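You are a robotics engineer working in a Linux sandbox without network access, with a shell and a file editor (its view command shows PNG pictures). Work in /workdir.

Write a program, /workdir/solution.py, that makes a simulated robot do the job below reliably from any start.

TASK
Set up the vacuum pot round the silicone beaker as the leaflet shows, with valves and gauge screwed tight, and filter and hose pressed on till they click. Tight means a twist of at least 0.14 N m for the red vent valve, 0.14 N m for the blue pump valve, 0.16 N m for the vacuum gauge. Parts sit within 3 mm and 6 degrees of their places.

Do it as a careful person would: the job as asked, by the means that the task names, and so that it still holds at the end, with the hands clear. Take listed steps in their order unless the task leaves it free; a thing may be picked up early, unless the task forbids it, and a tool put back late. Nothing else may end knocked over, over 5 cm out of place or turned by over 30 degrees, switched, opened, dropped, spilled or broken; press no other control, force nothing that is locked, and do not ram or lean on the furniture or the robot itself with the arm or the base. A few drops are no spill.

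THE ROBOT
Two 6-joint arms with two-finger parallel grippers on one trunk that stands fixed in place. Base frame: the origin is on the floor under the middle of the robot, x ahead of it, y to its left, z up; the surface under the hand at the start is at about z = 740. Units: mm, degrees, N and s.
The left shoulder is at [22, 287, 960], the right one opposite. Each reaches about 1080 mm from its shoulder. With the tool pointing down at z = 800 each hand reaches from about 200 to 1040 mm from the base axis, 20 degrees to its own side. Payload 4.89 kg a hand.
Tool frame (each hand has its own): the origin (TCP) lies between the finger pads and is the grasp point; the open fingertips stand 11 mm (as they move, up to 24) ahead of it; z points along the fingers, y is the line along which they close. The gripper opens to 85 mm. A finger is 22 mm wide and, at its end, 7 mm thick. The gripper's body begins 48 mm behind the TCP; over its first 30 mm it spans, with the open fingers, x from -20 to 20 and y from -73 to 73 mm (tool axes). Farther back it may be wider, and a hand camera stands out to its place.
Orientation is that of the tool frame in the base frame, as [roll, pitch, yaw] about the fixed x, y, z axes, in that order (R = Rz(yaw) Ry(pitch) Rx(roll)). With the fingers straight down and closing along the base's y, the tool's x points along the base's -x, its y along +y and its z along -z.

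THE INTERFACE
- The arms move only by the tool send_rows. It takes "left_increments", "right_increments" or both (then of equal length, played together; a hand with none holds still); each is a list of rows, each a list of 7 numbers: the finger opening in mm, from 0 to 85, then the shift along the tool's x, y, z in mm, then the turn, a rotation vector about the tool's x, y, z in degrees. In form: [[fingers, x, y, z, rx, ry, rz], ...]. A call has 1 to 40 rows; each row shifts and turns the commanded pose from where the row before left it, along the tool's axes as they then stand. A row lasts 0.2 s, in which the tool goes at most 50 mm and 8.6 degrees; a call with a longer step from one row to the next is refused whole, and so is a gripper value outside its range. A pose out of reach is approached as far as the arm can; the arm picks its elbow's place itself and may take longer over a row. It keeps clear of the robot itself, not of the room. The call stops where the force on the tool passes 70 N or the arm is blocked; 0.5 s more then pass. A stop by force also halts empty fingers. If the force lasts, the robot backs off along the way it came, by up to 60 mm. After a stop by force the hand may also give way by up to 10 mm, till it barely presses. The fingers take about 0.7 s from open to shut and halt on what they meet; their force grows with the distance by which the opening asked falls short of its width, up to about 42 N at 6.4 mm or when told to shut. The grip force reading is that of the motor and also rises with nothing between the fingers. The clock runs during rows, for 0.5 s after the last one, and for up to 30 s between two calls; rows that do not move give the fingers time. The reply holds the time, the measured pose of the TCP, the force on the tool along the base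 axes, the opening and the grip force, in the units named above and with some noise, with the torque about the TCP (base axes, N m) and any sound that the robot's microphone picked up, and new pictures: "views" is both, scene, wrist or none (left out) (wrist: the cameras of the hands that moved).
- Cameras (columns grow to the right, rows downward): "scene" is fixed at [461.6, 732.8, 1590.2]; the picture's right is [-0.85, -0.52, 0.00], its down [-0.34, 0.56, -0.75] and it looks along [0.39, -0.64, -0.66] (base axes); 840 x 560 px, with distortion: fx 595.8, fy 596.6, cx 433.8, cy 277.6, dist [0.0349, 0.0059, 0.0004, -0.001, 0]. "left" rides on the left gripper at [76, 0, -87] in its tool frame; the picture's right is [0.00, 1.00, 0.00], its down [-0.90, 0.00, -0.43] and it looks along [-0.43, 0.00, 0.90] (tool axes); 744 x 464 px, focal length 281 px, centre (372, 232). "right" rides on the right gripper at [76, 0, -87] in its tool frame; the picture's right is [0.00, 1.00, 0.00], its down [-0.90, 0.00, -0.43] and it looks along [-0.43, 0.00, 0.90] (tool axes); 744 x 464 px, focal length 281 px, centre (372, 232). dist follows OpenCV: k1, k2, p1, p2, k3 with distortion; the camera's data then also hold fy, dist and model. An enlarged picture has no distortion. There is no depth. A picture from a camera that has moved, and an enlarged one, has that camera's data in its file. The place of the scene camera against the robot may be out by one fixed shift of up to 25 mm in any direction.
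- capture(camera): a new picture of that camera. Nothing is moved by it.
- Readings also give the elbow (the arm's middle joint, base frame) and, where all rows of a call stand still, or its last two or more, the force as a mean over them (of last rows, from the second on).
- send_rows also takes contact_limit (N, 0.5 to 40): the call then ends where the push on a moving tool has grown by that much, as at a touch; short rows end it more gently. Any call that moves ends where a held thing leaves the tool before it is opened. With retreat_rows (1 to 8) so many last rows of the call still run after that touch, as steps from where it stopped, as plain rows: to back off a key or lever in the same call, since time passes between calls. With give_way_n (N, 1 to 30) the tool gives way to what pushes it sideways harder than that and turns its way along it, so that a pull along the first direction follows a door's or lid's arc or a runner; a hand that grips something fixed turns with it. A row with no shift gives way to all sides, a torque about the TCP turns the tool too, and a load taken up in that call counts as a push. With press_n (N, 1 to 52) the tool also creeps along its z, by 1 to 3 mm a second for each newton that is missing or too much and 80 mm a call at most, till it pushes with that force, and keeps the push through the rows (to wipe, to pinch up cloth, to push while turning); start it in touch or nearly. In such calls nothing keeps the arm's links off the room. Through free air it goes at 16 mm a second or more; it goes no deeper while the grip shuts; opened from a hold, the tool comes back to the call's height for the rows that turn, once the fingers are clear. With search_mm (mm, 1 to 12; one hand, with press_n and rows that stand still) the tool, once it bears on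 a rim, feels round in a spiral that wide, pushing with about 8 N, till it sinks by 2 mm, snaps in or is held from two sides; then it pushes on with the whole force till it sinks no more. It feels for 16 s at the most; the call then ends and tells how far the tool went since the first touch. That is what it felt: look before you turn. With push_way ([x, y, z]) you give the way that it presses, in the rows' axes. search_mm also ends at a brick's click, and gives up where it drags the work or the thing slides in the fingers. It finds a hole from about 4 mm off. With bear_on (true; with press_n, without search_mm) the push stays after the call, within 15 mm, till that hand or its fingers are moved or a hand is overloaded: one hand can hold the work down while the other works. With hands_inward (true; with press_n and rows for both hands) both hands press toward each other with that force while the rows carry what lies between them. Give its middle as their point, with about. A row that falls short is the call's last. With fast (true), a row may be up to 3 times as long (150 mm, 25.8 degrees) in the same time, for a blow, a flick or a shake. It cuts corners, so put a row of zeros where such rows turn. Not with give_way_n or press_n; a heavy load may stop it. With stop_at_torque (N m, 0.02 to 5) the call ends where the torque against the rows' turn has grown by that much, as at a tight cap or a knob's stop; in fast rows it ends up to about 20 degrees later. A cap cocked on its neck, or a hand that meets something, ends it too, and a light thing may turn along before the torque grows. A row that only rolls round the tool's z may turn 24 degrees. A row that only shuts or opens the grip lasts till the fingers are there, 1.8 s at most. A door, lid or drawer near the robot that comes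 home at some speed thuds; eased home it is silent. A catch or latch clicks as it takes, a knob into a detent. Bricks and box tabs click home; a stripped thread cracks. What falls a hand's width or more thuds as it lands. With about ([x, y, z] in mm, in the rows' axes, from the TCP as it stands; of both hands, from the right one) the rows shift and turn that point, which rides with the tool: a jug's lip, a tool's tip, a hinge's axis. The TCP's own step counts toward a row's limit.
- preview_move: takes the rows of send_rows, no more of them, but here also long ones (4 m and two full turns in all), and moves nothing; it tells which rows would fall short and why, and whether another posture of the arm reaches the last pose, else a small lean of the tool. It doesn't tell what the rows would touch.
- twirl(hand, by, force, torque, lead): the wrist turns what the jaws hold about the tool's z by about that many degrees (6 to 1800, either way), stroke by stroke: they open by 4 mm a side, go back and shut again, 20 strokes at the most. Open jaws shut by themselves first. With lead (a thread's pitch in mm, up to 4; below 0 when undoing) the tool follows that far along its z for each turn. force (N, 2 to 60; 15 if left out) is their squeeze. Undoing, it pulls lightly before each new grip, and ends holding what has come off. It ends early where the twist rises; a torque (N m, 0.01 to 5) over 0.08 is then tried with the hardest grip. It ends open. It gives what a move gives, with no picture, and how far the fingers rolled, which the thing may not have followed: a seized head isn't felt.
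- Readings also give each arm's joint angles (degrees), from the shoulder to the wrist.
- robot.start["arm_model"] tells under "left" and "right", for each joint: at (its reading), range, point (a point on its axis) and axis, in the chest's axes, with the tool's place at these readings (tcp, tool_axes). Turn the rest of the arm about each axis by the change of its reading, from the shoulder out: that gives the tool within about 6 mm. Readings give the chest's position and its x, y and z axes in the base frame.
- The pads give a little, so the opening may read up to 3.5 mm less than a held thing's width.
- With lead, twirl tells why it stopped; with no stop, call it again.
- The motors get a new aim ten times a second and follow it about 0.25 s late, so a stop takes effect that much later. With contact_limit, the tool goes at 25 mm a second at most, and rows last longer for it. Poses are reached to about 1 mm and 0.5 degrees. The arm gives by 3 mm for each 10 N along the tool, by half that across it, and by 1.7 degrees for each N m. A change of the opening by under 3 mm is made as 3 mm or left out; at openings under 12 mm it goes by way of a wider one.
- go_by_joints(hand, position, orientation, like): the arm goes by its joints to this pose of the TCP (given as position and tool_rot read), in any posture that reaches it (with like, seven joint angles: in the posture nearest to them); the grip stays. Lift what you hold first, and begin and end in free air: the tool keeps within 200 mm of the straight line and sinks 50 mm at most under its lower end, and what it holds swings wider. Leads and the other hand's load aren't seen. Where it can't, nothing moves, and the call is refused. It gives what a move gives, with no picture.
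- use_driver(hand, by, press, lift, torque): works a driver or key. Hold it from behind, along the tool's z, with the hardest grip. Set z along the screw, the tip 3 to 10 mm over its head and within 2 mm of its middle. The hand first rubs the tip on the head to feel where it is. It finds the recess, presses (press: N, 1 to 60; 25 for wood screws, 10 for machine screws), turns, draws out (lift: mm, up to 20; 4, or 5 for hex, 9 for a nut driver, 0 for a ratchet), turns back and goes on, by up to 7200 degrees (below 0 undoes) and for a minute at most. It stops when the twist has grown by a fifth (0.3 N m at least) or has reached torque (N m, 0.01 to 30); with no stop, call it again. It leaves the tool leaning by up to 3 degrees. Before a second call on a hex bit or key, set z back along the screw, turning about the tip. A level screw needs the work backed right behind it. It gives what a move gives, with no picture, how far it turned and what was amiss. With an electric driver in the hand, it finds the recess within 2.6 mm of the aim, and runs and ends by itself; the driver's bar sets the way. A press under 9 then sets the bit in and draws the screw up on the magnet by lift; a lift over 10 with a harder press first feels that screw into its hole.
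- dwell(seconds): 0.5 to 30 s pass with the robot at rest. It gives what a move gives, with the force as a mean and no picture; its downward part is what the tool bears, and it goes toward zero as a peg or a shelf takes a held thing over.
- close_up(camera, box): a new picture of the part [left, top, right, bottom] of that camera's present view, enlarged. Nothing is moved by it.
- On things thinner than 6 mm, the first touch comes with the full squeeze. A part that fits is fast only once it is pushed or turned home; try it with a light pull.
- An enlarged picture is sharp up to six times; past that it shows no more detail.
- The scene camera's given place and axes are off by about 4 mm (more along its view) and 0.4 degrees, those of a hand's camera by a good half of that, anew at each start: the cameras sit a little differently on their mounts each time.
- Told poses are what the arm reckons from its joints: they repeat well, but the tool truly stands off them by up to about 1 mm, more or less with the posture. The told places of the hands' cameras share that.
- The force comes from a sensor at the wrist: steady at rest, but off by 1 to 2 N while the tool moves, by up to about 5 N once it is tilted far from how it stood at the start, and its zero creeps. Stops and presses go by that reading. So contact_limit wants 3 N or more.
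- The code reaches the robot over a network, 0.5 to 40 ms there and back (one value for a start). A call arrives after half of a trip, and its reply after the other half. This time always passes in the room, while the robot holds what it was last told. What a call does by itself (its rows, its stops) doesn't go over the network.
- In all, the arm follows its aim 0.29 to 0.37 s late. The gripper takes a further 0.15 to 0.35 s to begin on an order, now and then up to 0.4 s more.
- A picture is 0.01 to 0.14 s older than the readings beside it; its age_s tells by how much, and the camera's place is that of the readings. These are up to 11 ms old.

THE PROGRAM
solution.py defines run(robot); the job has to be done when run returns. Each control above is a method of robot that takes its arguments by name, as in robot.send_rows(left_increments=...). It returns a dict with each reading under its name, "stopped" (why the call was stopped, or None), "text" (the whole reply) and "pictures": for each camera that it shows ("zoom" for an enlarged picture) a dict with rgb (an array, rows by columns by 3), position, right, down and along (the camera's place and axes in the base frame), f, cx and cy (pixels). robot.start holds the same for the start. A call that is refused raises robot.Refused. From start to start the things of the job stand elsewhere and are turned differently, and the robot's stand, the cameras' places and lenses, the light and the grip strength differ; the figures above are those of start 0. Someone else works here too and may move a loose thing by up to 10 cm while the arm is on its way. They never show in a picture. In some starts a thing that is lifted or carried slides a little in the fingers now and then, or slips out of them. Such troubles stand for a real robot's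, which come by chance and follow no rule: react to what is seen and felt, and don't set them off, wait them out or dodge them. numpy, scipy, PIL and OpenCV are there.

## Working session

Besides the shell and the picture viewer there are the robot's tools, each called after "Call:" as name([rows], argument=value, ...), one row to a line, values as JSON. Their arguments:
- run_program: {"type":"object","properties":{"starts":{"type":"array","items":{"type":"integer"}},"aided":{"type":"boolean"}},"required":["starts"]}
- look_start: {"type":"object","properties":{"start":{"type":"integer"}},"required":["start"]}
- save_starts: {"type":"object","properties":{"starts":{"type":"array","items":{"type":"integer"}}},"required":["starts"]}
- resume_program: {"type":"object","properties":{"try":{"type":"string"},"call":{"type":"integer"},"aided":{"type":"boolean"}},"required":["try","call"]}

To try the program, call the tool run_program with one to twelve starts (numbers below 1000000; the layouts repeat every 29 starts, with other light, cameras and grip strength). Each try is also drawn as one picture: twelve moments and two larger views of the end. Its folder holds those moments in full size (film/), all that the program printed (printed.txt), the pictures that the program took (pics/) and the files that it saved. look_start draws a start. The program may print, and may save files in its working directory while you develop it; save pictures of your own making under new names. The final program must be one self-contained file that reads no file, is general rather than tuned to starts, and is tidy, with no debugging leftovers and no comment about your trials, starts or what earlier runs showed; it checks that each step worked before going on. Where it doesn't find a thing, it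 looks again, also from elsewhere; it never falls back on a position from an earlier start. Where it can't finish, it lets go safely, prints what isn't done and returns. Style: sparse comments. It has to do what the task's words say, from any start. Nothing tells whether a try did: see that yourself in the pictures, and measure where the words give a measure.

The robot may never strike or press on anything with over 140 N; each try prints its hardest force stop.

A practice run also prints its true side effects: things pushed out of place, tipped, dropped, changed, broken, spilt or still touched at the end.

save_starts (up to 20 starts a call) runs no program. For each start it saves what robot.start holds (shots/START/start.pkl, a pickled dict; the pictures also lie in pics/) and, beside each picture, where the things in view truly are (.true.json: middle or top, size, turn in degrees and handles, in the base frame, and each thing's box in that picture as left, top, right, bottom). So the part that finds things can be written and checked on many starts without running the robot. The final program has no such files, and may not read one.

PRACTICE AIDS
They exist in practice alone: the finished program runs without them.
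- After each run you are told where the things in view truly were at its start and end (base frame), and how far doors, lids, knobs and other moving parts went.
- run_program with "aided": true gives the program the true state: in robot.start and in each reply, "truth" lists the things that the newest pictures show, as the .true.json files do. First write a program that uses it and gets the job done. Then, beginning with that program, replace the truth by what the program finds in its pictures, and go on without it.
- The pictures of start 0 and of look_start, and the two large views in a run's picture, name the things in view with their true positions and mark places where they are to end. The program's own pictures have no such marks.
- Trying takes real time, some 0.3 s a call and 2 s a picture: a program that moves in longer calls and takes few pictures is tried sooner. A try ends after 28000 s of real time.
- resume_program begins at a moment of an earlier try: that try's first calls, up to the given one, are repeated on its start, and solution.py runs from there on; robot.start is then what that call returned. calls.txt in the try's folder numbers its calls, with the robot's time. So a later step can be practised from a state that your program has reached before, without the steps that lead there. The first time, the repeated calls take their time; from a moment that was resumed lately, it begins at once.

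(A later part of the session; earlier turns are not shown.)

```bash
cd /workdir; sed -n 1,330p src/h_job.py
```

```text
# ---------------------------------------------------------------- the job

SURVEY_HEIGHT = 1290.0
VIEWPOINTS = [(740, 460), (740, 230), (740, -30), (740, -260), (820, -130), (650, -130), (650, 110), (820, 110), (680, 350)]
PITCH, FREE_TURN = 1.35, 950  # the thread runs free for at least this many degrees
TWISTS = {"red valve": 0.22, "blue valve": 0.22, "gauge": 0.24}
PUSH_FITS = ("filter", "coupler")


@dataclass
class Landing:
    rest: float  # height of the part's foot over its seat when it is just set on
    missed: float  # and when it has missed
    sink: float  # this far below a miss it is surely on
    spacing: float
    beside: float = 0.0  # this far off the middle it surely stands on top of the stud or nipple


LANDINGS = {"beaker": Landing(0, 9.5, 5.2, 2.2), "gasket": Landing(0, 7, 3.8, 2.2), "lid": Landing(0, 7, 3.8, 2.2),
            **dict.fromkeys(TWISTS, Landing(4.2, 7.8, 2.0, 1.3, 3.5)), **dict.fromkeys(PUSH_FITS, Landing(3, 14, 2.4, 2.0, 7))}


@dataclass
class Held:
    name: str
    arm: Arm
    hold: Hold
    in_hand: np.ndarray
    origin: np.ndarray
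    shown: np.ndarray = None

    @property
    def pose(self):
        return self.arm.pose @ self.in_hand

    def tool_for(self, T):
        return T @ np.linalg.inv(self.in_hand)

    def fit(self, view, T):
        """Fits the part with the freedom that it has between the pads."""
        tool, axis, small = self.arm.pose, T[:3, 2], self.name in LYING
        across, pivot = tool[:3, 1], apply(tool, (fingertip(self.hold.width) - 7) * Z)
        sight = unit(pivot - view.eye)
        along = unit(np.cross(across, axis)) if abs(across @ axis) < 0.7 else tool[:3, 0]
        if small:  # too small to show its distance
            along = unit(np.cross(across, sight if abs(sight @ axis) > 0.79 else along))
        frame = np.c_[along, across, np.cross(along, across)]

        def fitted(T, play):
            spread = [play, 0.5, 0.2, 0.5, 0.4 * play, 0.5] if small else [play, 0.5, play, 2 if self.name == "gasket" else 0.5, 1.5 * play, 2]
            return fit_solids([view], SHAPES[self.name], T, spread, frame, pivot=pivot)

        if self.name == "coupler":
            rolled = clearest_barb(view, T @ upright(0 * Z, np.arange(-60.0, 61, 6)), T)
            T = rolled if fitted(rolled, 1.2).score > max(SURE, fitted(T, 1.2).score) + 0.05 else T
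        near, far = fitted(fitted(T, 1.2).pose, 1.2), fitted(fitted(T, 5).pose, 1.2)
        fit = far if far.score > near.score + 0.04 else near
        if small and fit.score < SURE:
            swivelled = best(fitted(fitted(about(pivot, angle * across) @ T, 3).pose, 1.2) for angle in range(-45, 46, 10))
            return swivelled if swivelled.score > fit.score + 0.2 else fit
        return fit


class Job:
    def __init__(self, robot):
        self.arms = [Arm(robot, "left"), Arm(robot, "right")]
        self.cameras = {arm: Camera(arm) for arm in self.arms}
        self.scene = Scene()
        self.planner = Planner(self.scene, self.arms)
        self.held, self.done, self.clicked, self.misgrips = None, [], {}, Counter()

    # -------- moving

    def route(self, arm, goal):
        scene, other, opening = self.scene, self.planner.other(arm), max(arm.opening, arm.width)
        room = Room(SURVEY_HEIGHT - 280, other.spheres(other.aim))
        if scene.low is not None:
            room = Room(scene.table, np.vstack([scene.spheres(), room.spheres]))
        if len(arm.load) and self.held.name == "coupler":
            return arm.route(arm.aim, goal, self.planner.hose_detours(arm, arm.aim, goal), room, opening, arm.load, False)
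        return arm.route(arm.aim, goal, arm.detours(arm.aim, goal, room.table, len(arm.load)), room, opening, arm.load)

    def run_path(self, arm, path):
        if path is None:
            raise Trouble(f"no clear way for the {arm.name} arm")
        if not arm.play(path):
            raise Trouble(f"the {arm.name} arm stopped: {arm.reply['stopped']}")
        arm.settle()

    def park(self, arm):
        if not arm.parked:
            self.run_path(arm, self.route(arm, arm.parking))

    def go(self, arm, goal):
        self.park(self.planner.other(arm))
        self.run_path(arm, self.route(arm, goal))

    def let_go(self, arm, opening, standoff=STANDOFF):
        arm.grip(min(85.0, max(opening, arm.width + 6)) if arm.opening < arm.width - 1 else opening)
        arm.load, self.held = NO_SPHERES, None
        arm.line(backed(arm.aim, standoff), 12)
        arm.settle()

    # -------- looking

    def look_down(self, arm, eye, like):
        """Brings the empty hand's camera to eye, looking straight down, with the hand turned about as given."""
        self.park(self.planner.other(arm))
        turns = np.array([leaning(towards, 25) for towards in range(0, 360, 15)])
        tools = pose(turns, eye - turns @ CAMERA_PLACE)
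        costs = arm.strain(tools) + np.linalg.norm(turn_vector(turns @ like[:3, :3].T), axis=1) / 60
        for i in np.argsort(costs)[:min(4, np.isfinite(costs).sum())]:
            path = self.route(arm, tools[i])
            if path is not None:
                self.run_path(arm, path)
                return True
        return False

    def view_from(self, x, y):
        arm = self.arms[0 if y > 100 else 1]
        arm.opening, camera = 85.0, self.cameras[arm]
        if not self.look_down(arm, np.array([x, y, SURVEY_HEIGHT]), arm.parking):
            return camera, None
        if not camera.calibrated:
            camera.calibrate()
        return camera, camera.look()

    def survey(self):
        """Finds the table, the parts and what else is in the way."""
        scene, views = self.scene, []
        for count, (x, y) in enumerate(2 * VIEWPOINTS):
            if count >= 4 and all(map(scene.sure_of, SHAPES)) or count >= len(VIEWPOINTS) and len(scene.poses) == len(SHAPES):
                break
            camera, view = self.view_from(x, y)
            if view is not None:
                views.append(view)
                scene.table = scene.table or table_height(camera, view)
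                if scene.table:
                    scene.find(camera, view, SHAPES)
        if "pot" not in scene.poses:
            raise Trouble("the pot wasn't found")
        scene.measure_table(views)
        scene.first_places = {name: T[:2, 3] for name, T in scene.poses.items()}
        scene.note_clutter(views)

    def views_near(self, place):
        for x, y in sorted(VIEWPOINTS, key=lambda point: length(place - point)):
            camera, view = self.view_from(x, y)
            if view is not None:
                yield camera, view

    def review(self, place):
        """Takes a new look at what lies round a place."""
        scene = self.scene
        for camera, view in self.views_near(place):
            names = [name for name in scene.loose() if length(scene.poses[name][:2, 3] - place) < 200
                     and not tumbled(name, scene.poses[name])]
            for name in names:
                scene.note(name, fit_resting([view], name, scene.poses[name], scene.things([name])))
            scene.find(camera, view, names)
            return scene.note_clutter([view], 300)

    def seek(self, name):
        """Looks for a lost part from above, first where it was last."""
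        scene = self.scene
        place = scene.last_places.get(name, scene.poses["pot"][:2, 3])
        for reach in (170, 450) if name in scene.last_places and name not in LYING else ():
            fit = self.seek_tumbled(name, place, reach)
            if fit.score > max(SURE, scene.scores.get(name, 0)):
                scene.note(name, fit)
            if fit.score > (SURE + CLEAR) / 2:
                return
        for camera, view in self.views_near(place):
            scene.find(camera, view, [name])
            if scene.sure_of(name):
                return
        if name not in scene.poses:
            raise Lost(f"the {name} wasn't found")

    def seek_tumbled(self, name, place, reach):
        """Looks from three sides for a part that may have come to rest at any tilt."""
        scene = self.scene
        fits = scene.resting_places([view for _, view in islice(self.views_near(place), 3)], name, place, reach)
        if not fits or fits[0].score < LIKELY:
            return best([])
        around = points_round(name, fits[0].pose, 25)
        views = [camera.look(around) for camera, _ in islice(self.views_near(fits[0].pose[:2, 3]), 3)]
        return best(scene.fit_fallen(views, name, [fit.pose for fit in fits[:4]]))

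    def locate(self, arm, name):
        """Looks closely at a loose part before it is taken."""
        scene, camera = self.scene, self.cameras[arm]
        expected, others = scene.poses[name], scene.things([name])
        view = camera.look(points_round(name, expected, 12))
        rise = 2.0 if radius_of(name) > 25 or name in scene.last_places else 0.5
        fit = fit_resting([view], name, fit_resting([view], name, expected, others, rise=rise).pose, others, shift=2, rise=rise)
        if fit.score < (CLEAR if name in LYING else SURE):
            fit = best([fit, scene.search(camera, camera.look(), name, scene.table, others)])
        if fit.score < LIKELY:
            scene.forget(name)
            raise Moved(f"the {name} is gone from its place")
        if name == "coupler":
            level = [T for T in fit.pose @ upright(0 * Z, np.arange(0.0, 360, 6)) if abs(T[2, 0]) < 0.4]
            fit.pose = clearest_barb(camera.look(points_round(name, fit.pose, 22)), level, expected)
        if radius_of(name) > 25 and fit.score > SURE and name not in scene.last_places:
            scene.raise_table(np.clip(0.7 * (fit.pose[2, 3] - scene.table), -3, 3))
        scene.note(name, fit)
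        if distance_between(name, expected, fit.pose) > 9:
            raise Moved(f"the {name} has moved")
        return fit.pose

    def look_at_coupler(self):
        """Looks down on the loose coupler, for how its hose lies."""
        scene = self.scene
        middle = middle_of("coupler", scene.poses["coupler"])
        for height, arm in product((280, 400), sorted(self.arms, key=lambda arm: length(arm.base - middle))):
            arm.opening, camera = 85.0, self.cameras[arm]
            if self.look_down(arm, middle + height * Z, arm.parking):
                T = self.locate(arm, "coupler")
                scene.note_clutter([camera.look()], 200)
                return scene.note_hose_by_coupler(camera.look(points_round("coupler", T, 20)))

    def look_at_held(self):
        return self.cameras[self.held.arm].look(points_round(self.held.name, self.held.pose, 12))

    def see_held(self, view):
        """Follows the part if it has slid in the fingers since it last showed."""
        held = self.held
        before = held.arm.pose @ held.shown
        fit = held.fit(view, before)
        if fit.score < LIKELY:
            raise Trouble(f"the {held.name} doesn't show as it should in the fingers")
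        points = SPHERES[held.name][:, :3]
        old, new = apply(before, points), apply(fit.pose, points)
        slide = np.linalg.norm(view.project(new) - view.project(old), axis=1) * view.depth(old) / view.focal
        if slide[view.sees(old, hand=False)].max(initial=0) > (1.6 if held.name in LYING else 1.0):
            shown = np.linalg.inv(held.arm.pose) @ fit.pose
            held.in_hand, held.shown = shown @ np.linalg.inv(held.shown) @ held.in_hand, shown
            held.arm.load = spheres_of(held.name, held.in_hand)

    def see_support(self, name, views):
        """Measures where the part's seat is."""
        scene, (support, place) = self.scene, SEATS[name]
        in_view = [(SHAPES[self.held.name], self.held.pose)] if self.held else []
        base = "lid" if name in PUSH_FITS else support
        if name == "lid" and self.held:
            fit = fit_solids(views, GASKET_UNDER_LID, scene.poses[base], [3, 3, 0.5, 0, 0, 0], others=in_view)
            fit.score *= 1.4
        else:
            riders = [rider for rider in TWISTS if rider in self.done and base == "lid"]
            solids = SHAPES[base] + [replace(solid, a=solid.a + SEATS[rider][1], b=solid.b + SEATS[rider][1])
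                                     for rider in riders for solid in SHAPES[rider]]
            fit = fit_solids(views, solids, scene.poses[base], [3, 3, 1, 0, 0, 3 * (base != "gasket")],
                             others=scene.things([base, *riders]) + in_view, pivot=scene.poses[base][:3, 3])
        if fit.score < 0.3:
            return False
        scene.note(base, fit)
        if base == "lid":
            T = scene.poses[support]
            near = [solid for solid in SHAPES[support] if length((solid.a - place)[:2]) < 1 and solid.rb < 30]
            fit = fit_solids(views, near, T, [0.7, 0.7, 0.5, 0, 0, 0], others=scene.things([support]) + in_view)
            if fit.score > LIKELY:
                scene.note(support, fit)
        return True

    def check_support(self, name, views):
        if not self.see_support(name, views):
            self.scene.stack_lost = True
            raise Trouble(f"what the {name} sits on doesn't show")

    def find_stack(self, camera, view):
        """Searches the view for the pot, by what lies on top of it."""
        scene = self.scene
        top = next(name for name in ("lid", "gasket", "pot") if name == "pot" or name in scene.built)
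        old = scene.poses[top]
        in_view = [(SHAPES[self.held.name], self.held.pose)] if self.held else []
        fit = scene.search(camera, view, top, old[2, 3], in_view)
        if fit.score < LIKELY:
            return False
        scene.note("pot", Fit(fit.pose @ np.linalg.inv(old) @ scene.poses["pot"], fit.score))
        if top == "gasket":
            guesses = [upright(scene.poses["pot"][:3, 3], yaw) for yaw in range(0, 180, 4)]
            scene.poses["pot"] = best_guess(view, "pot", guesses, scene.things(["pot"]) + in_view).pose
        return True

    def seek_stack(self):
        if not any(self.find_stack(camera, view) for camera, view in self.views_near(self.scene.poses["pot"][:2, 3])):
            raise Lost("the pot wasn't found")

    def inspect(self, name, views):
        """Checks that the part sits on its seat, and notes it as built if so."""
        scene, rest, missed = self.scene, LANDINGS[name].rest, LANDINGS[name].missed
        if name != "gasket":
            self.check_support(name, views)
        seat, others = scene.seat(name), scene.things([name])
        fit = fit_resting(views, name, scene.poses[name], others, shift=2, rise=2.5)
        offset = fit.pose[:3, 3] - seat
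        highest = missed + 2 if name in TWISTS else (rest + missed) / 2 + 1
        sits = fit.score > 0.3 and length(offset[:2]) < (6 if radius_of(name) > 80 else 4) and offset[2] < highest
        if name in scene.built:
            scene.built.remove(name)
        if not sits:
            scene.note(name, fit) if fit.score > LIKELY else scene.forget(name)
            raise Trouble(f"the {name} doesn't sit right")
        height = np.clip(offset[2], 0, rest)
        level = upright(np.r_[middle_of(name, fit.pose)[:2], seat[2] + height], azimuth(fit.pose[:3, 0]))
        scene.note(name, fit_resting(views, name, level, others, shift=1))
        scene.built.append(name)

    # -------- handling

    def take(self, name, plan):
        scene, arm, hold = self.scene, plan.arm, plan.grasp.hold
        arm.opening = hold.opening
        self.go(arm, backed(plan.grasp.tool, STANDOFF))
        expected, T = scene.poses[name], self.locate(arm, name)
        tool = resting(name, T) @ np.linalg.inv(resting(name, expected)) @ plan.grasp.tool
        self.planner.failed.append(tool)
        self.reach(arm, tool)
        spare = 7 if name == "coupler" and self.misgrips[name] > 1 else 2.5  # the hose may have to be pinched with it
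        if not -4 < arm.grip(hold.squeeze) - hold.width < spare:
            self.let_go(arm, hold.opening)
            self.misgrips[name] += 1
            scene.doubt = T[:2, 3]
            raise Trouble(f"the grip on the {name} has the wrong width")
        view = self.cameras[arm].look(points_round(name, T, 12))
        fit = fit_resting([view], name, T, scene.things([name]), shift=2, rise=0.2)
        T = fit.pose if fit.score > LIKELY else T
```

```bash
cd /workdir; sed -n 331,650p src/h_job.py; cat dev/trace.py; cat mk.sh
```

```text
        self.held = Held(name, arm, hold, np.linalg.inv(arm.pose) @ T, T)
        self.held.shown = np.linalg.inv(arm.pose) @ self.held.fit(view, T).pose
        arm.load = spheres_of(name, self.held.in_hand)
        scene.forget(name)
        arm.sounds = ""
        arm.line(shifted(arm.aim, self.way_out(arm) if tumbled(name, T) else LIFT * Z), 8)
        self.check_grip()

    def way_out(self, arm):
        """The clearest straight line for lifting a part off what it leans on."""
        room, shares = self.planner.room(arm), np.linspace(0.1, 1, 10)[:, None]
        ways = [90 * unit(Z + slope * heading(towards)) for slope in (0, 0.3, 1, 3) for towards in range(0, 360, 30)]
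        return max(ways, key=lambda way: arm.clearance(shifted(arm.aim, shares * way), room, load=arm.load).clip(-50, 8).mean() + way[2] / 45)

    def reach(self, arm, tool):
        """Goes in along the fingers, feeling for anything in the way."""
        start = arm.aim
        stops = [start, backed(tool, length((start - tool)[:3, 3]) - 8), backed(tool, 12), tool]
        arm.play(np.concatenate([between(A, B, step, 3) for A, B, step in zip(stops, stops[1:], (4, 4, 2))]), contact_limit=6)
        if length((arm.pose - tool)[:3, 3]) > 3:
            arm.line(stops[1], 12)
            self.scene.doubt = tool[:2, 3]
            raise Trouble("something is in the fingers' way")

    def check_grip(self):
        if not self.holding():
            raise Trouble(f"the {self.held.name} has left the fingers")

    def holding(self):
        held = self.held
        return held.arm.width > held.hold.width - 4 and "left the tool" not in held.arm.reply["text"]

    def carry(self, T):
        self.go(self.held.arm, self.held.tool_for(T))
        self.check_grip()

    def lower(self, T, limit=4.5):
        """Lowers the held part towards T till it bears; tells how far above T it is then."""
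        self.held.arm.line(self.held.tool_for(T), 1.2, contact_limit=limit)
        self.check_grip()
        return self.held.pose[2, 3] - T[2, 3]

    def put_down(self, goal):
        held, scene = self.held, self.scene
        self.carry(shifted(goal, LIFT * Z))
        with suppress(Trouble):
            self.see_held(self.look_at_held())
        held.arm.line(held.tool_for(shifted(goal, 8 * Z)), 4, contact_limit=6)
        self.lower(shifted(goal, -5 * Z))
        scene.note(held.name, Fit(goal, SURE))
        held.arm.grip(held.hold.width + 4)  # so close, the pads keep it from rolling off
        held.arm.rest(5)
        self.let_go(held.arm, held.hold.opening)
        if held.name == "coupler":
            scene.doubt = goal[:2, 3]

    def second_tool(self, wanted):
        """The pose for the other hand on the held part, as near to the wanted grasp as the first hand allows."""
        held = self.held
        tools = [grasp.tool for grasp in second_grasps(np.linalg.inv(held.in_hand), held.hold.opening, 26)
                 if grasp.tool[:3, 0] @ wanted.tool[:3, 0] > 0]
        if not tools:
            raise Trouble(f"too little of the {held.name} stands out of the fingers")
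        return held.pose @ min(tools, key=lambda tool: length((tool - wanted.tool)[:3, :3]))

    def hand_over(self, plan):
        """Passes the held part to the other hand, which takes it by its top."""
        held, taker, wanted = self.held, plan.second.arm, plan.second.grasp
        self.carry(plan.goal)
        self.see_held(self.look_at_held())
        taker.opening = wanted.hold.opening
        self.run_path(taker, self.route(taker, backed(self.second_tool(wanted), LONG_STANDOFF)))
        view = self.cameras[taker].look(points_round(held.name, held.pose, 15))
        T = fit_solids([view], COUPLER_BODY, held.pose, [2, 2, 0.5, 0, 0, 0], held.pose[:3, :3]).pose
        roll = np.linalg.inv(T) @ clearest_barb(view, T @ upright(0 * Z, np.arange(-42.0, 43, 6)), T)
        held.in_hand, held.shown = held.in_hand @ roll, held.shown @ roll
        tool = self.second_tool(wanted)
        self.reach(taker, tool)
        if not -4 < taker.grip(0) - wanted.hold.width < 6:
            taker.grip(wanted.hold.opening)
            taker.line(backed(tool, LONG_STANDOFF), 12)
            held.arm.rest()
            raise Trouble(f"the second grip on the {held.name} has the wrong width")
        in_hand = np.linalg.inv(taker.pose) @ held.pose
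        in_hand[1, 3] -= apply(in_hand, 29 * Z)[1]  # the pads centre it
        self.let_go(held.arm, held.hold.opening, LONG_STANDOFF)
        standing = upright(np.r_[held.origin[:2, 3], self.scene.table], azimuth(held.origin[:3, 0]))
        self.held = Held(held.name, taker, wanted.hold, in_hand, standing, in_hand)
        taker.load, taker.sounds = spheres_of(held.name, in_hand), ""
        taker.rest()
        self.check_grip()
        self.see_held(self.look_at_held())

    def hover(self, name, goal):
        """Brings the held part just over its seat, by sight. Returns its pose on the seat."""
        held, scene = self.held, self.scene
        arm, camera = held.arm, self.cameras[held.arm]
        for _ in range(3):
            self.carry(shifted(goal, hover_of(name) * Z))
            views = [camera.look()]
            self.see_held(views[0])
            if self.see_support(name, views):
                break
            if not self.find_stack(camera, views[0]):
                scene.stack_lost = True
                raise Trouble("the pot is gone from its place")
            cost, goal = self.planner.goal_for(arm, name, arm.pose, held.pose, held.hold.opening, *self.planner.seats(name))
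            if not np.isfinite(cost):
                raise Trouble(f"no way to put the {name} on")
        else:
            raise Trouble(f"what the {name} goes on doesn't show")
        goal = pose(goal[:3, :3], scene.seat(name))
        arm.line(held.tool_for(shifted(goal, (hover_of(name) - 10) * Z)), 5)
        if not arm.line(held.tool_for(shifted(goal, (LANDINGS[name].missed + 9) * Z)), 5, contact_limit=8):
            raise Trouble(f"the {name} has met something on its way down")
        arm.settle()
        views.append(camera.look(np.vstack([points_round(name, T, 15) for T in (held.pose, goal)])))
        self.see_held(views[1])
        self.see_support(name, views)
        return pose(goal[:3, :3], scene.seat(name))

    def touch(self, T, above, below):
        """Brings the held part over T and lowers it till it bears; tells its height over T."""
        arm, start = self.held.arm, self.held.tool_for(shifted(T, above * Z))
        clear = shifted(arm.aim, max(0, start[2, 3] - arm.aim[2, 3]) * Z)
        arm.play(np.concatenate([between(arm.aim, clear, 3, 3), between(clear, start, 3, 3)]))
        return self.lower(shifted(T, -below * Z)) - below

    def set_on(self, name, goal):
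        """Lowers the held part onto its seat, feeling round if it misses."""
        landing, goal = LANDINGS[name], self.hover(name, goal)
        sight = azimuth(goal[:3, 3] - apply(self.held.arm.pose, CAMERA_PLACE))
        along, across, missed = heading(sight), heading(sight + 90), landing.missed
        if landing.beside:
            missed = self.touch(shifted(goal, landing.beside * across), missed + 9, 6)
        below = landing.missed - landing.rest + 5 - missed
        for i, j in sorted(product(range(-4, 5), repeat=2), key=lambda step: np.hypot(step[0] + 0.1, 1.8 * step[1]))[:27]:
            if self.touch(shifted(goal, landing.spacing * (i * along + j * across)), missed + 4, below) < missed - landing.sink:
                return
        raise Trouble(f"the {name} doesn't go on")

    def push_on(self, arm):
        """Pushes the held part down its nipple, which leads it sideways."""
        home = arm.pose[2, 3] - (self.held.pose[2, 3] - self.scene.seat(self.held.name)[2])
        for limit, depth in ((10, 2), (33, 13) if arm.aim[2, 2] < -0.9 else (25, 11)):
            arm.line(pose(arm.aim[:3, :3], np.r_[arm.pose[:2, 3], arm.aim[2, 3]]))
            if not arm.clicked:
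                arm.line(shifted(arm.aim, (home - depth - arm.aim[2, 3]) * Z), 1.0, contact_limit=limit)
        if not arm.clicked:  # let go under load, it could spring off
            arm.line(pose(arm.aim[:3, :3], arm.pose[:3, 3] + 1.5 * Z), 2)

    def put_on(self, name):
        """Takes the part from the table and leaves it on its seat."""
        scene = self.scene
        if name not in scene.poses:
            self.seek(name)
        if scene.doubt is not None:
            self.review(scene.doubt)
            scene.doubt = None
        if name == "coupler":
            self.look_at_coupler()
        plan = self.planner.bring(name)
        self.take(name, plan)
        if plan.second:
            self.hand_over(plan)
            plan = plan.second
        if not plan.final:
            self.put_down(plan.goal)
            self.planner.failed.pop()
            raise Moved(f"the {name} now lies where it is easier to take")
        arm, held = plan.arm, self.held
        self.set_on(name, plan.goal)
        if name in PUSH_FITS:
            self.push_on(arm)
            self.clicked[name] = arm.clicked
        scene.note(name, Fit(upright(scene.seat(name) + LANDINGS[name].rest * Z, azimuth(held.pose[:3, 0])), SURE))
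        scene.built.append(name)
        self.let_go(arm, held.hold.opening)
        if name not in (*TWISTS, *PUSH_FITS):
            self.look_over(arm, name)

    def look_over(self, arm, name):
        scene, camera = self.scene, self.cameras[arm]
        views = [camera.look()]
        if self.look_down(arm, scene.seat(name) + (height_of(name) + 190) * Z, arm.aim):
            views.append(camera.look(points_round("pot", shifted(scene.poses["pot"], 90 * Z), 10)))
        self.inspect(name, views)

    def press(self, name):
        """Pushes the part home with the shut fingertips."""
        top = height_of(name) * Z

        def tool_at(lean):
            R = leaning(0, lean)
            return pose(R, top - R @ [-8 * (lean > 0), 0, fingertip(0)])

        arm, (tool,) = self.planner.stroke(name, tool_at, 0, [1])
        arm.opening = 0.0
        self.go(arm, backed(shifted(tool, self.scene.poses[name][:3, 3]), SHORT_STANDOFF))
        self.check_support(name, [self.cameras[arm].look()])
        tool = shifted(tool, self.scene.poses[name][:3, 3])
        arm.line(shifted(tool, 8 * Z), 8)
        arm.sounds = ""
        met_nothing = arm.line(shifted(tool, -18 * Z), 1.0, contact_limit=38)
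        arm.play(np.concatenate([between(arm.aim, shifted(tool, 8 * Z), 8, 3), between(shifted(tool, 8 * Z), backed(tool, SHORT_STANDOFF), 8, 3)]))
        self.clicked[name] = arm.clicked
        if met_nothing and not arm.clicked:
            self.scene.built.remove(name)
            self.scene.forget(name)
            raise Trouble(f"the {name} has come off")
        if not arm.clicked:
            arm.opening = 85.0
            self.look_over(arm, name)
            raise Trouble(f"the {name} hasn't clicked")

    def screw(self, name):
        """Turns the part down, stroke by stroke, till the wrist feels the twist asked for."""
        scene, hold = self.scene, STANDING_HOLDS[name]
        arm, tools = self.planner.stroke(name, lambda lean: pinch(leaning(0, lean), hold.at * Z, hold.floor, hold.width),
                                         hold.opening, [31, 25, 19, 13, 7])
        arm.opening, views = hold.opening, []
        for tool in tools[[min(22, len(tools) - 1), 0]]:
            self.go(arm, backed(shifted(tool, scene.poses[name][:3, 3]), SHORT_STANDOFF))
            views.append(self.cameras[arm].look(points_round(name, scene.poses[name], 35)))
        self.inspect(name, views)
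        foot, span = scene.poses[name][:3, 3], SWING * (len(tools) - 1)
        tools = shifted(tools, foot)
        self.reach(arm, tools[0])
        for turned in range(0, 2000, span):
            arm.rest()
            zero = arm.reading("wrist_torque")[2]
            if abs(arm.grip(0) - hold.width) > 3:
                self.let_go(arm, hold.opening, SHORT_STANDOFF)
                scene.built.remove(name)
                scene.forget(name)
                raise Trouble(f"the grip on the {name} has the wrong width")
            angles = np.array([a for a in range(0, span + 1, 2) if a % SWING == 0 or turned + a > FREE_TURN])
            if self.tighten(arm, name, foot, angles, zero):
                scene.poses[name] = upright(np.r_[foot[:2], scene.seat(name)[2]])
                return self.let_go(arm, hold.opening, SHORT_STANDOFF)
            arm.grip(hold.opening)
            reached = np.linalg.norm((tools - arm.aim)[:, :3, :3], axis=(1, 2)).argmin()
            rolls = angle_between(tools[0, :3, 2], -Z) < 1
            arm.play(np.concatenate([between(arm.aim, tools[reached], 5, SWING), tools[reached::-2 if rolls else -1], tools[:1]]))
        self.let_go(arm, hold.opening, SHORT_STANDOFF)
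        raise Trouble(f"the {name} doesn't get tight")

    def tighten(self, arm, name, foot, angles, zero):
        """One stroke, bearing down so that the lid stays put; tells whether the twist has reached its aim."""
        stroke = upright(foot - np.outer(1.2 + PITCH * angles / 360, Z), -angles) @ shifted(arm.aim, -foot)
        ran = arm.play(stroke, stop_at_torque=0.08)
        if not ran:
            arm.line(shifted(arm.aim, -2 * Z))
        for count in range(12):
            arm.rest()
            twist = arm.reading("wrist_torque")[2] - zero
            if twist >= TWISTS[name]:
                return True
            step = about(foot, -np.clip(40 * (TWISTS[name] - twist), 2, 4) * Z) @ arm.aim
            if twist < 0.08 and (ran or count > 3) or not arm.follows(np.array([arm.aim, step])) or not arm.play(step[None]):
                break
        return False

    # -------- the steps

    def recover(self):
        """Empties the hand after a mishap."""
        held, scene = self.held, self.scene
        if held and not self.holding():
            scene.doubt = scene.last_places[held.name] = held.pose[:2, 3]
            held.arm.load, self.held = NO_SPHERES, None
        elif held:
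            held.arm.line(shifted(held.arm.aim, np.clip(scene.table + 200 - held.pose[2, 3], 0, 20) * Z), 6)
            self.put_down(self.planner.way_back(held.arm, held.name, held.pose, held.origin, held.hold.opening))
        if scene.stack_lost:
            self.seek_stack()
            scene.stack_lost = False

    def mount(self, name):
        failures = 0
        while name not in self.done:
            try:
                self.recover()
                if name not in self.scene.built:
                    self.put_on(name)
                if name in TWISTS:
                    self.screw(name)
                elif name in PUSH_FITS and not self.clicked[name]:
                    self.press(name)
                self.done.append(name)
            except Trouble as trouble:
                print(f"{name}: {trouble}")
                failures += trouble.weight
                if failures > 24:
                    raise

    def finish(self):
        """Lets go of anything held and takes the hands away."""
        try:
            self.recover()
        except Trouble:
            if self.held:
                self.held.arm.line(shifted(self.held.arm.aim, -300 * Z), 3, contact_limit=5)
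                self.let_go(self.held.arm, self.held.hold.opening)
        for arm in self.arms:
            try:
                self.park(arm)
            except Trouble:
                arm.line(backed(arm.aim, STANDOFF), 10, contact_limit=10)


def run(robot):
    job = Job(robot)
    try:
        job.survey()
        for name in SEATS:
            job.mount(name)
    except (Trouble, robot.Refused) as trouble:
        print(f"Stopped, as {trouble}. Not done: {', '.join(name for name in SEATS if name not in job.done)}.")
    job.finish()


# ---- development trace
import time as _time, traceback as _tb, pickle as _pk
np.set_printoptions(precision=1, suppress=True, linewidth=220)
_NAMES={'pot':'vacuum pot','beaker':'silicone beaker','gasket':'rubber gasket','lid':'acrylic lid','red valve':'red vent valve','blue valve':'blue pump valve','gauge':'vacuum gauge','filter':'air filter','coupler':'blue hose coupler'}
class _R:
    def __init__(s,r): s.r=r; s.start=r.start; s.Refused=r.Refused; s.n=0; s.t=0; s.truth={}; s.f=open('trace.txt','w'); s.g=open('rows.txt','w')
    def log(s,*a): print('[%d %.0f]'%(s.n,s.t),*a,file=s.f,flush=True)
    def __getattr__(s,k):
        def call(**kw):
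            r=getattr(s.r,k)(**kw); s.n+=1; s.t=r.get('clock',s.t)
            for t in r.get('truth',None) or []: s.truth[t['name']]=t
            x=[(l[:17]+' touch' if 'as much as was asked' in l else l[:110]) for l in r['text'].split('\n') if k=='send_rows' and not l.startswith(('left_','right_','clock','chest')) and 'joints allow' not in l]
            x=[l for l in x if not l.endswith('touch') or 'contact_limit' not in kw or kw['contact_limit']>5]
            if k=='send_rows':
                a='left' if 'left_increments' in kw else 'right'; R=np.array(kw[a+'_increments'])
                print(s.n,a[0],len(R),'g%.0f'%R[-1,0],R[:,1:].sum(0),'|',np.array(r[a+'_position']),np.array(r[a+'_tool_rot']),'F',np.array(r[a+'_wrist_force']),'T',r[a+'_wrist_torque'],'w',r[a+'_gripper_width'],r[a+'_grasp_force'],file=s.g,flush=True)
            if x:
                a='left' if 'left_increments' in kw else 'right'; s.log('    >',a,x,'F',np.array(r[a+'_wrist_force']),'w',r[a+'_gripper_width'])
            return r
        return call
def _d(name,T):
    t=_rob.truth.get(_NAMES[name]); m=middle_of(name,T)
    return '%s %s yaw %.0f tilt %.1f'%(name,np.r_[m[:2],T[2,3]],azimuth(T[:3,0 if stands(T) else 2]),angle_between(T[:3,2],Z))+(' TRUE %s %s y%s t%s'%(t['centre'][:2],t['foot_top_z'][0],t['yaw'],t['tilt']) if t else '')
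def _wrap(cls,name,after=None,before=None):
    f=getattr(cls,name)
    def g(self,*a,**k):
        b=before(self,*a,**k) if before else None
        try: r=f(self,*a,**k)
        except Trouble as e: _rob.log('  !!',name,e); raise
        if after: after(self,r,b,*a,**k)
        return r
    setattr(cls,name,g)
_last=[None]; _views=[]
_fs=fit_solids
def fit_solids(*a,**k):
    r=_fs(*a,**k); _last.append(r.score); return r
def _sc(n): return ' '.join('%.2f'%x for x in _last[n:])
def _n(self,*a,**k): return len(_last)
def _tool(t): return 'lean %.0f tw %.0f %s'%(angle_between(t[:3,2],-Z),azimuth(-t[:3,2]) if t[2,2]>-.999 else azimuth(-t[:3,0]),'hi' if t[2,0]>=-1e-6 else 'lo')
def _plan(self,p,b,name):
    T=self.scene.poses[name]; a=p.grasp.tool
    if p.second: _rob.log('HANDOVER at',p.goal[:3,3],'barb %.0f'%azimuth(p.goal[:3,0]),'taker',_tool(p.goal@p.second.grasp.tool),'%.1f'%p.second.grasp.cost,'seat barb %.0f'%azimuth(p.second.goal[:3,0]))
    _rob.log('PLAN',name,'' if p.final else 'SHUNT %s'%p.goal[:3,3],p.arm.name,'%.1f'%p.cost,'w',p.grasp.hold.width,p.grasp.hold.opening,'pick',_tool(a),'place',_tool(p.goal@np.linalg.inv(T)@a),'yaw %.0f'%azimuth(p.goal[:3,0]))
_wrap(Planner,'bring',_plan,lambda s,name:_pk.dump(s.scene.__dict__,open('scene%d.pkl'%_rob.n,'wb')))
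_wrap(Planner,'stroke',lambda s,r,b,name,*a:_rob.log('STROKE',name,r[0].name,len(r[1]),_tool(r[1][0])))
def _survey(s,r,b):
    _rob.log('table %.1f'%s.scene.table,[ (c.calibrated,apply(c.mount_error,CAMERA_PLACE)-CAMERA_PLACE) for c in s.cameras.values()])
    for n,T in s.scene.poses.items(): _rob.log('  %.2f'%s.scene.scores[n],_d(n,T))
    _pk.dump(s.scene.__dict__,open('scene.pkl','wb'))
_wrap(Job,'survey',_survey)
_wrap(Job,'locate',lambda s,r,b,arm,name:_rob.log('  locate',_sc(b[0]),'by',(r-b[1])[:3,3],_d(name,r)),lambda s,arm,name:(len(_last),s.scene.poses[name]))
_wrap(Job,'take',lambda s,r,b,name,plan:_rob.log('  took %.2f'%_last[-5],'shown',_hf[0],'w',s.held.arm.width,_d(name,s.held.origin),'F',s.held.arm.reading('wrist_force')))
_hf=[None]
_wrap(Held,'fit',lambda s,r,b,v,T:_hf.__setitem__(0,'%.2f %s %.1f'%(r.score,(r.pose-T)[:3,3]@s.arm.pose[:3,:3],angle_between(r.pose[:3,2],T[:3,2]))))
_wrap(Job,'see_held',lambda s,r,b,v:_rob.log('  held',_hf[0],'' if s.held.in_hand is b else 'SLID',_d(s.held.name,s.held.pose)),lambda s,v:s.held.in_hand)
_wrap(Job,'see_support',lambda s,r,b,name,v:_rob.log('  support',r,_sc(b[0]),'by',s.scene.seat(name)-b[1],'seat',s.scene.seat(name),_d(SEATS[name][0],s.scene.poses[SEATS[name][0]])),lambda s,name,v:(len(_last),s.scene.seat(name)))
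def _low(s,r,b,T,*a):
    h=s.held; _rob.log('  lower',h.pose[:3,3]-(s.scene.seat(h.name) if SEATS[h.name][0] in s.scene.poses else 0),'F',h.arm.reading('wrist_force')-b)
_wrap(Job,'lower',_low,lambda s,*a:s.held.arm.reading('wrist_force'))
_wrap(Job,'inspect',lambda s,r,b,name,v:_rob.log('  inspect',_sc(b),'off',s.scene.poses[name][:3,3]-s.scene.seat(name),_d(name,s.scene.poses[name])),_n)
_wrap(Job,'tighten',lambda s,r,b,arm,name,foot,angles,zero:_rob.log('  stroke',_rob.n-b<5,r,'calls',_rob.n-b,'twist %.2f zero %.2f'%(arm.reading('wrist_torque')[2],zero),'F',arm.reading('wrist_force'),'w',arm.width,_d('lid',s.scene.poses['lid']).split('TRUE')[-1]),lambda *a:_rob.n)
_wrap(Scene,'resting_places',lambda s,r,b,views,name,place,reach:_rob.log('  places',' '.join('%.2f%s'%(f.score,middle_of(name,f.pose).round()) for f in r[:4])),lambda s,views,name,place,reach:_pk.dump((s.__dict__,[v.call for v in views],name,place,reach,_rob.truth.get(_NAMES[name])),open('fall%d.pkl'%_rob.n,'wb')))
_wrap(Job,'seek_tumbled',lambda s,r,b,name,place,reach:_rob.log('  tumbled',reach,'%.2f'%r.score,_d(name,r.pose)))
for _k in ('way_out','review','seek','seek_stack','put_down','press','find_stack','hand_over'): _wrap(Job,_k,lambda s,r,b,*a,_k=_k:_rob.log('  ok',_k,r))
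_wrap(Job,'mount',lambda s,r,b,name:_rob.log('DONE',name,'cpu %.0f'%_time.process_time()))
_po=Job.push_on
def _push(s,arm):
    _po(s,arm); _rob.log('  pushed',arm.clicked,s.held.pose[:3,3]-s.scene.seat(s.held.name),'F',arm.reading('wrist_force'))
Job.push_on=_push
_wrap(Job,'put_on'); _wrap(Job,'screw')
_wrap(Arm,'settle',lambda s,r,b:(_rob.log('    drift',(s.pose-b)[:3,3],turn_vector(s.pose[:3,:3]@b[:3,:3].T)) if length((s.pose-b)[:3,3])>3 else 0),lambda s:s.aim)
_wrap(Job,'reach',lambda s,r,b,arm,tool:length((arm.pose-tool)[:3,3])>1.2 and _rob.log('  reached',(arm.pose-tool)[:3,3]))
_lk=Camera.look
def _look(self,points=None):
    v=_lk(self,points); v.call=_rob.n; _views.append(dict(call=_rob.n,arm=self.arm.name,tool=v.tool,opening=v.opening,err=self.mount_error,tint=self.tint)); _pk.dump(_views,open('views.pkl','wb')); return v
Camera.look=_look
_run=run
def run(robot):
    global _rob
    _rob=_R(robot); _pk.dump(robot.start,open('start.pkl','wb'))
    try: _run(_rob)
    except Exception: _rob.log(_tb.format_exc()); raise
    _rob.log('END cpu %.0f'%_time.process_time())
#!/bin/sh
cd /workdir; cat src/[a-h]_*.py > solution.py; [ "$1" = clean ] || cat dev/trace.py $2 >> solution.py; python -m py_compile solution.py && wc -l solution.py
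```

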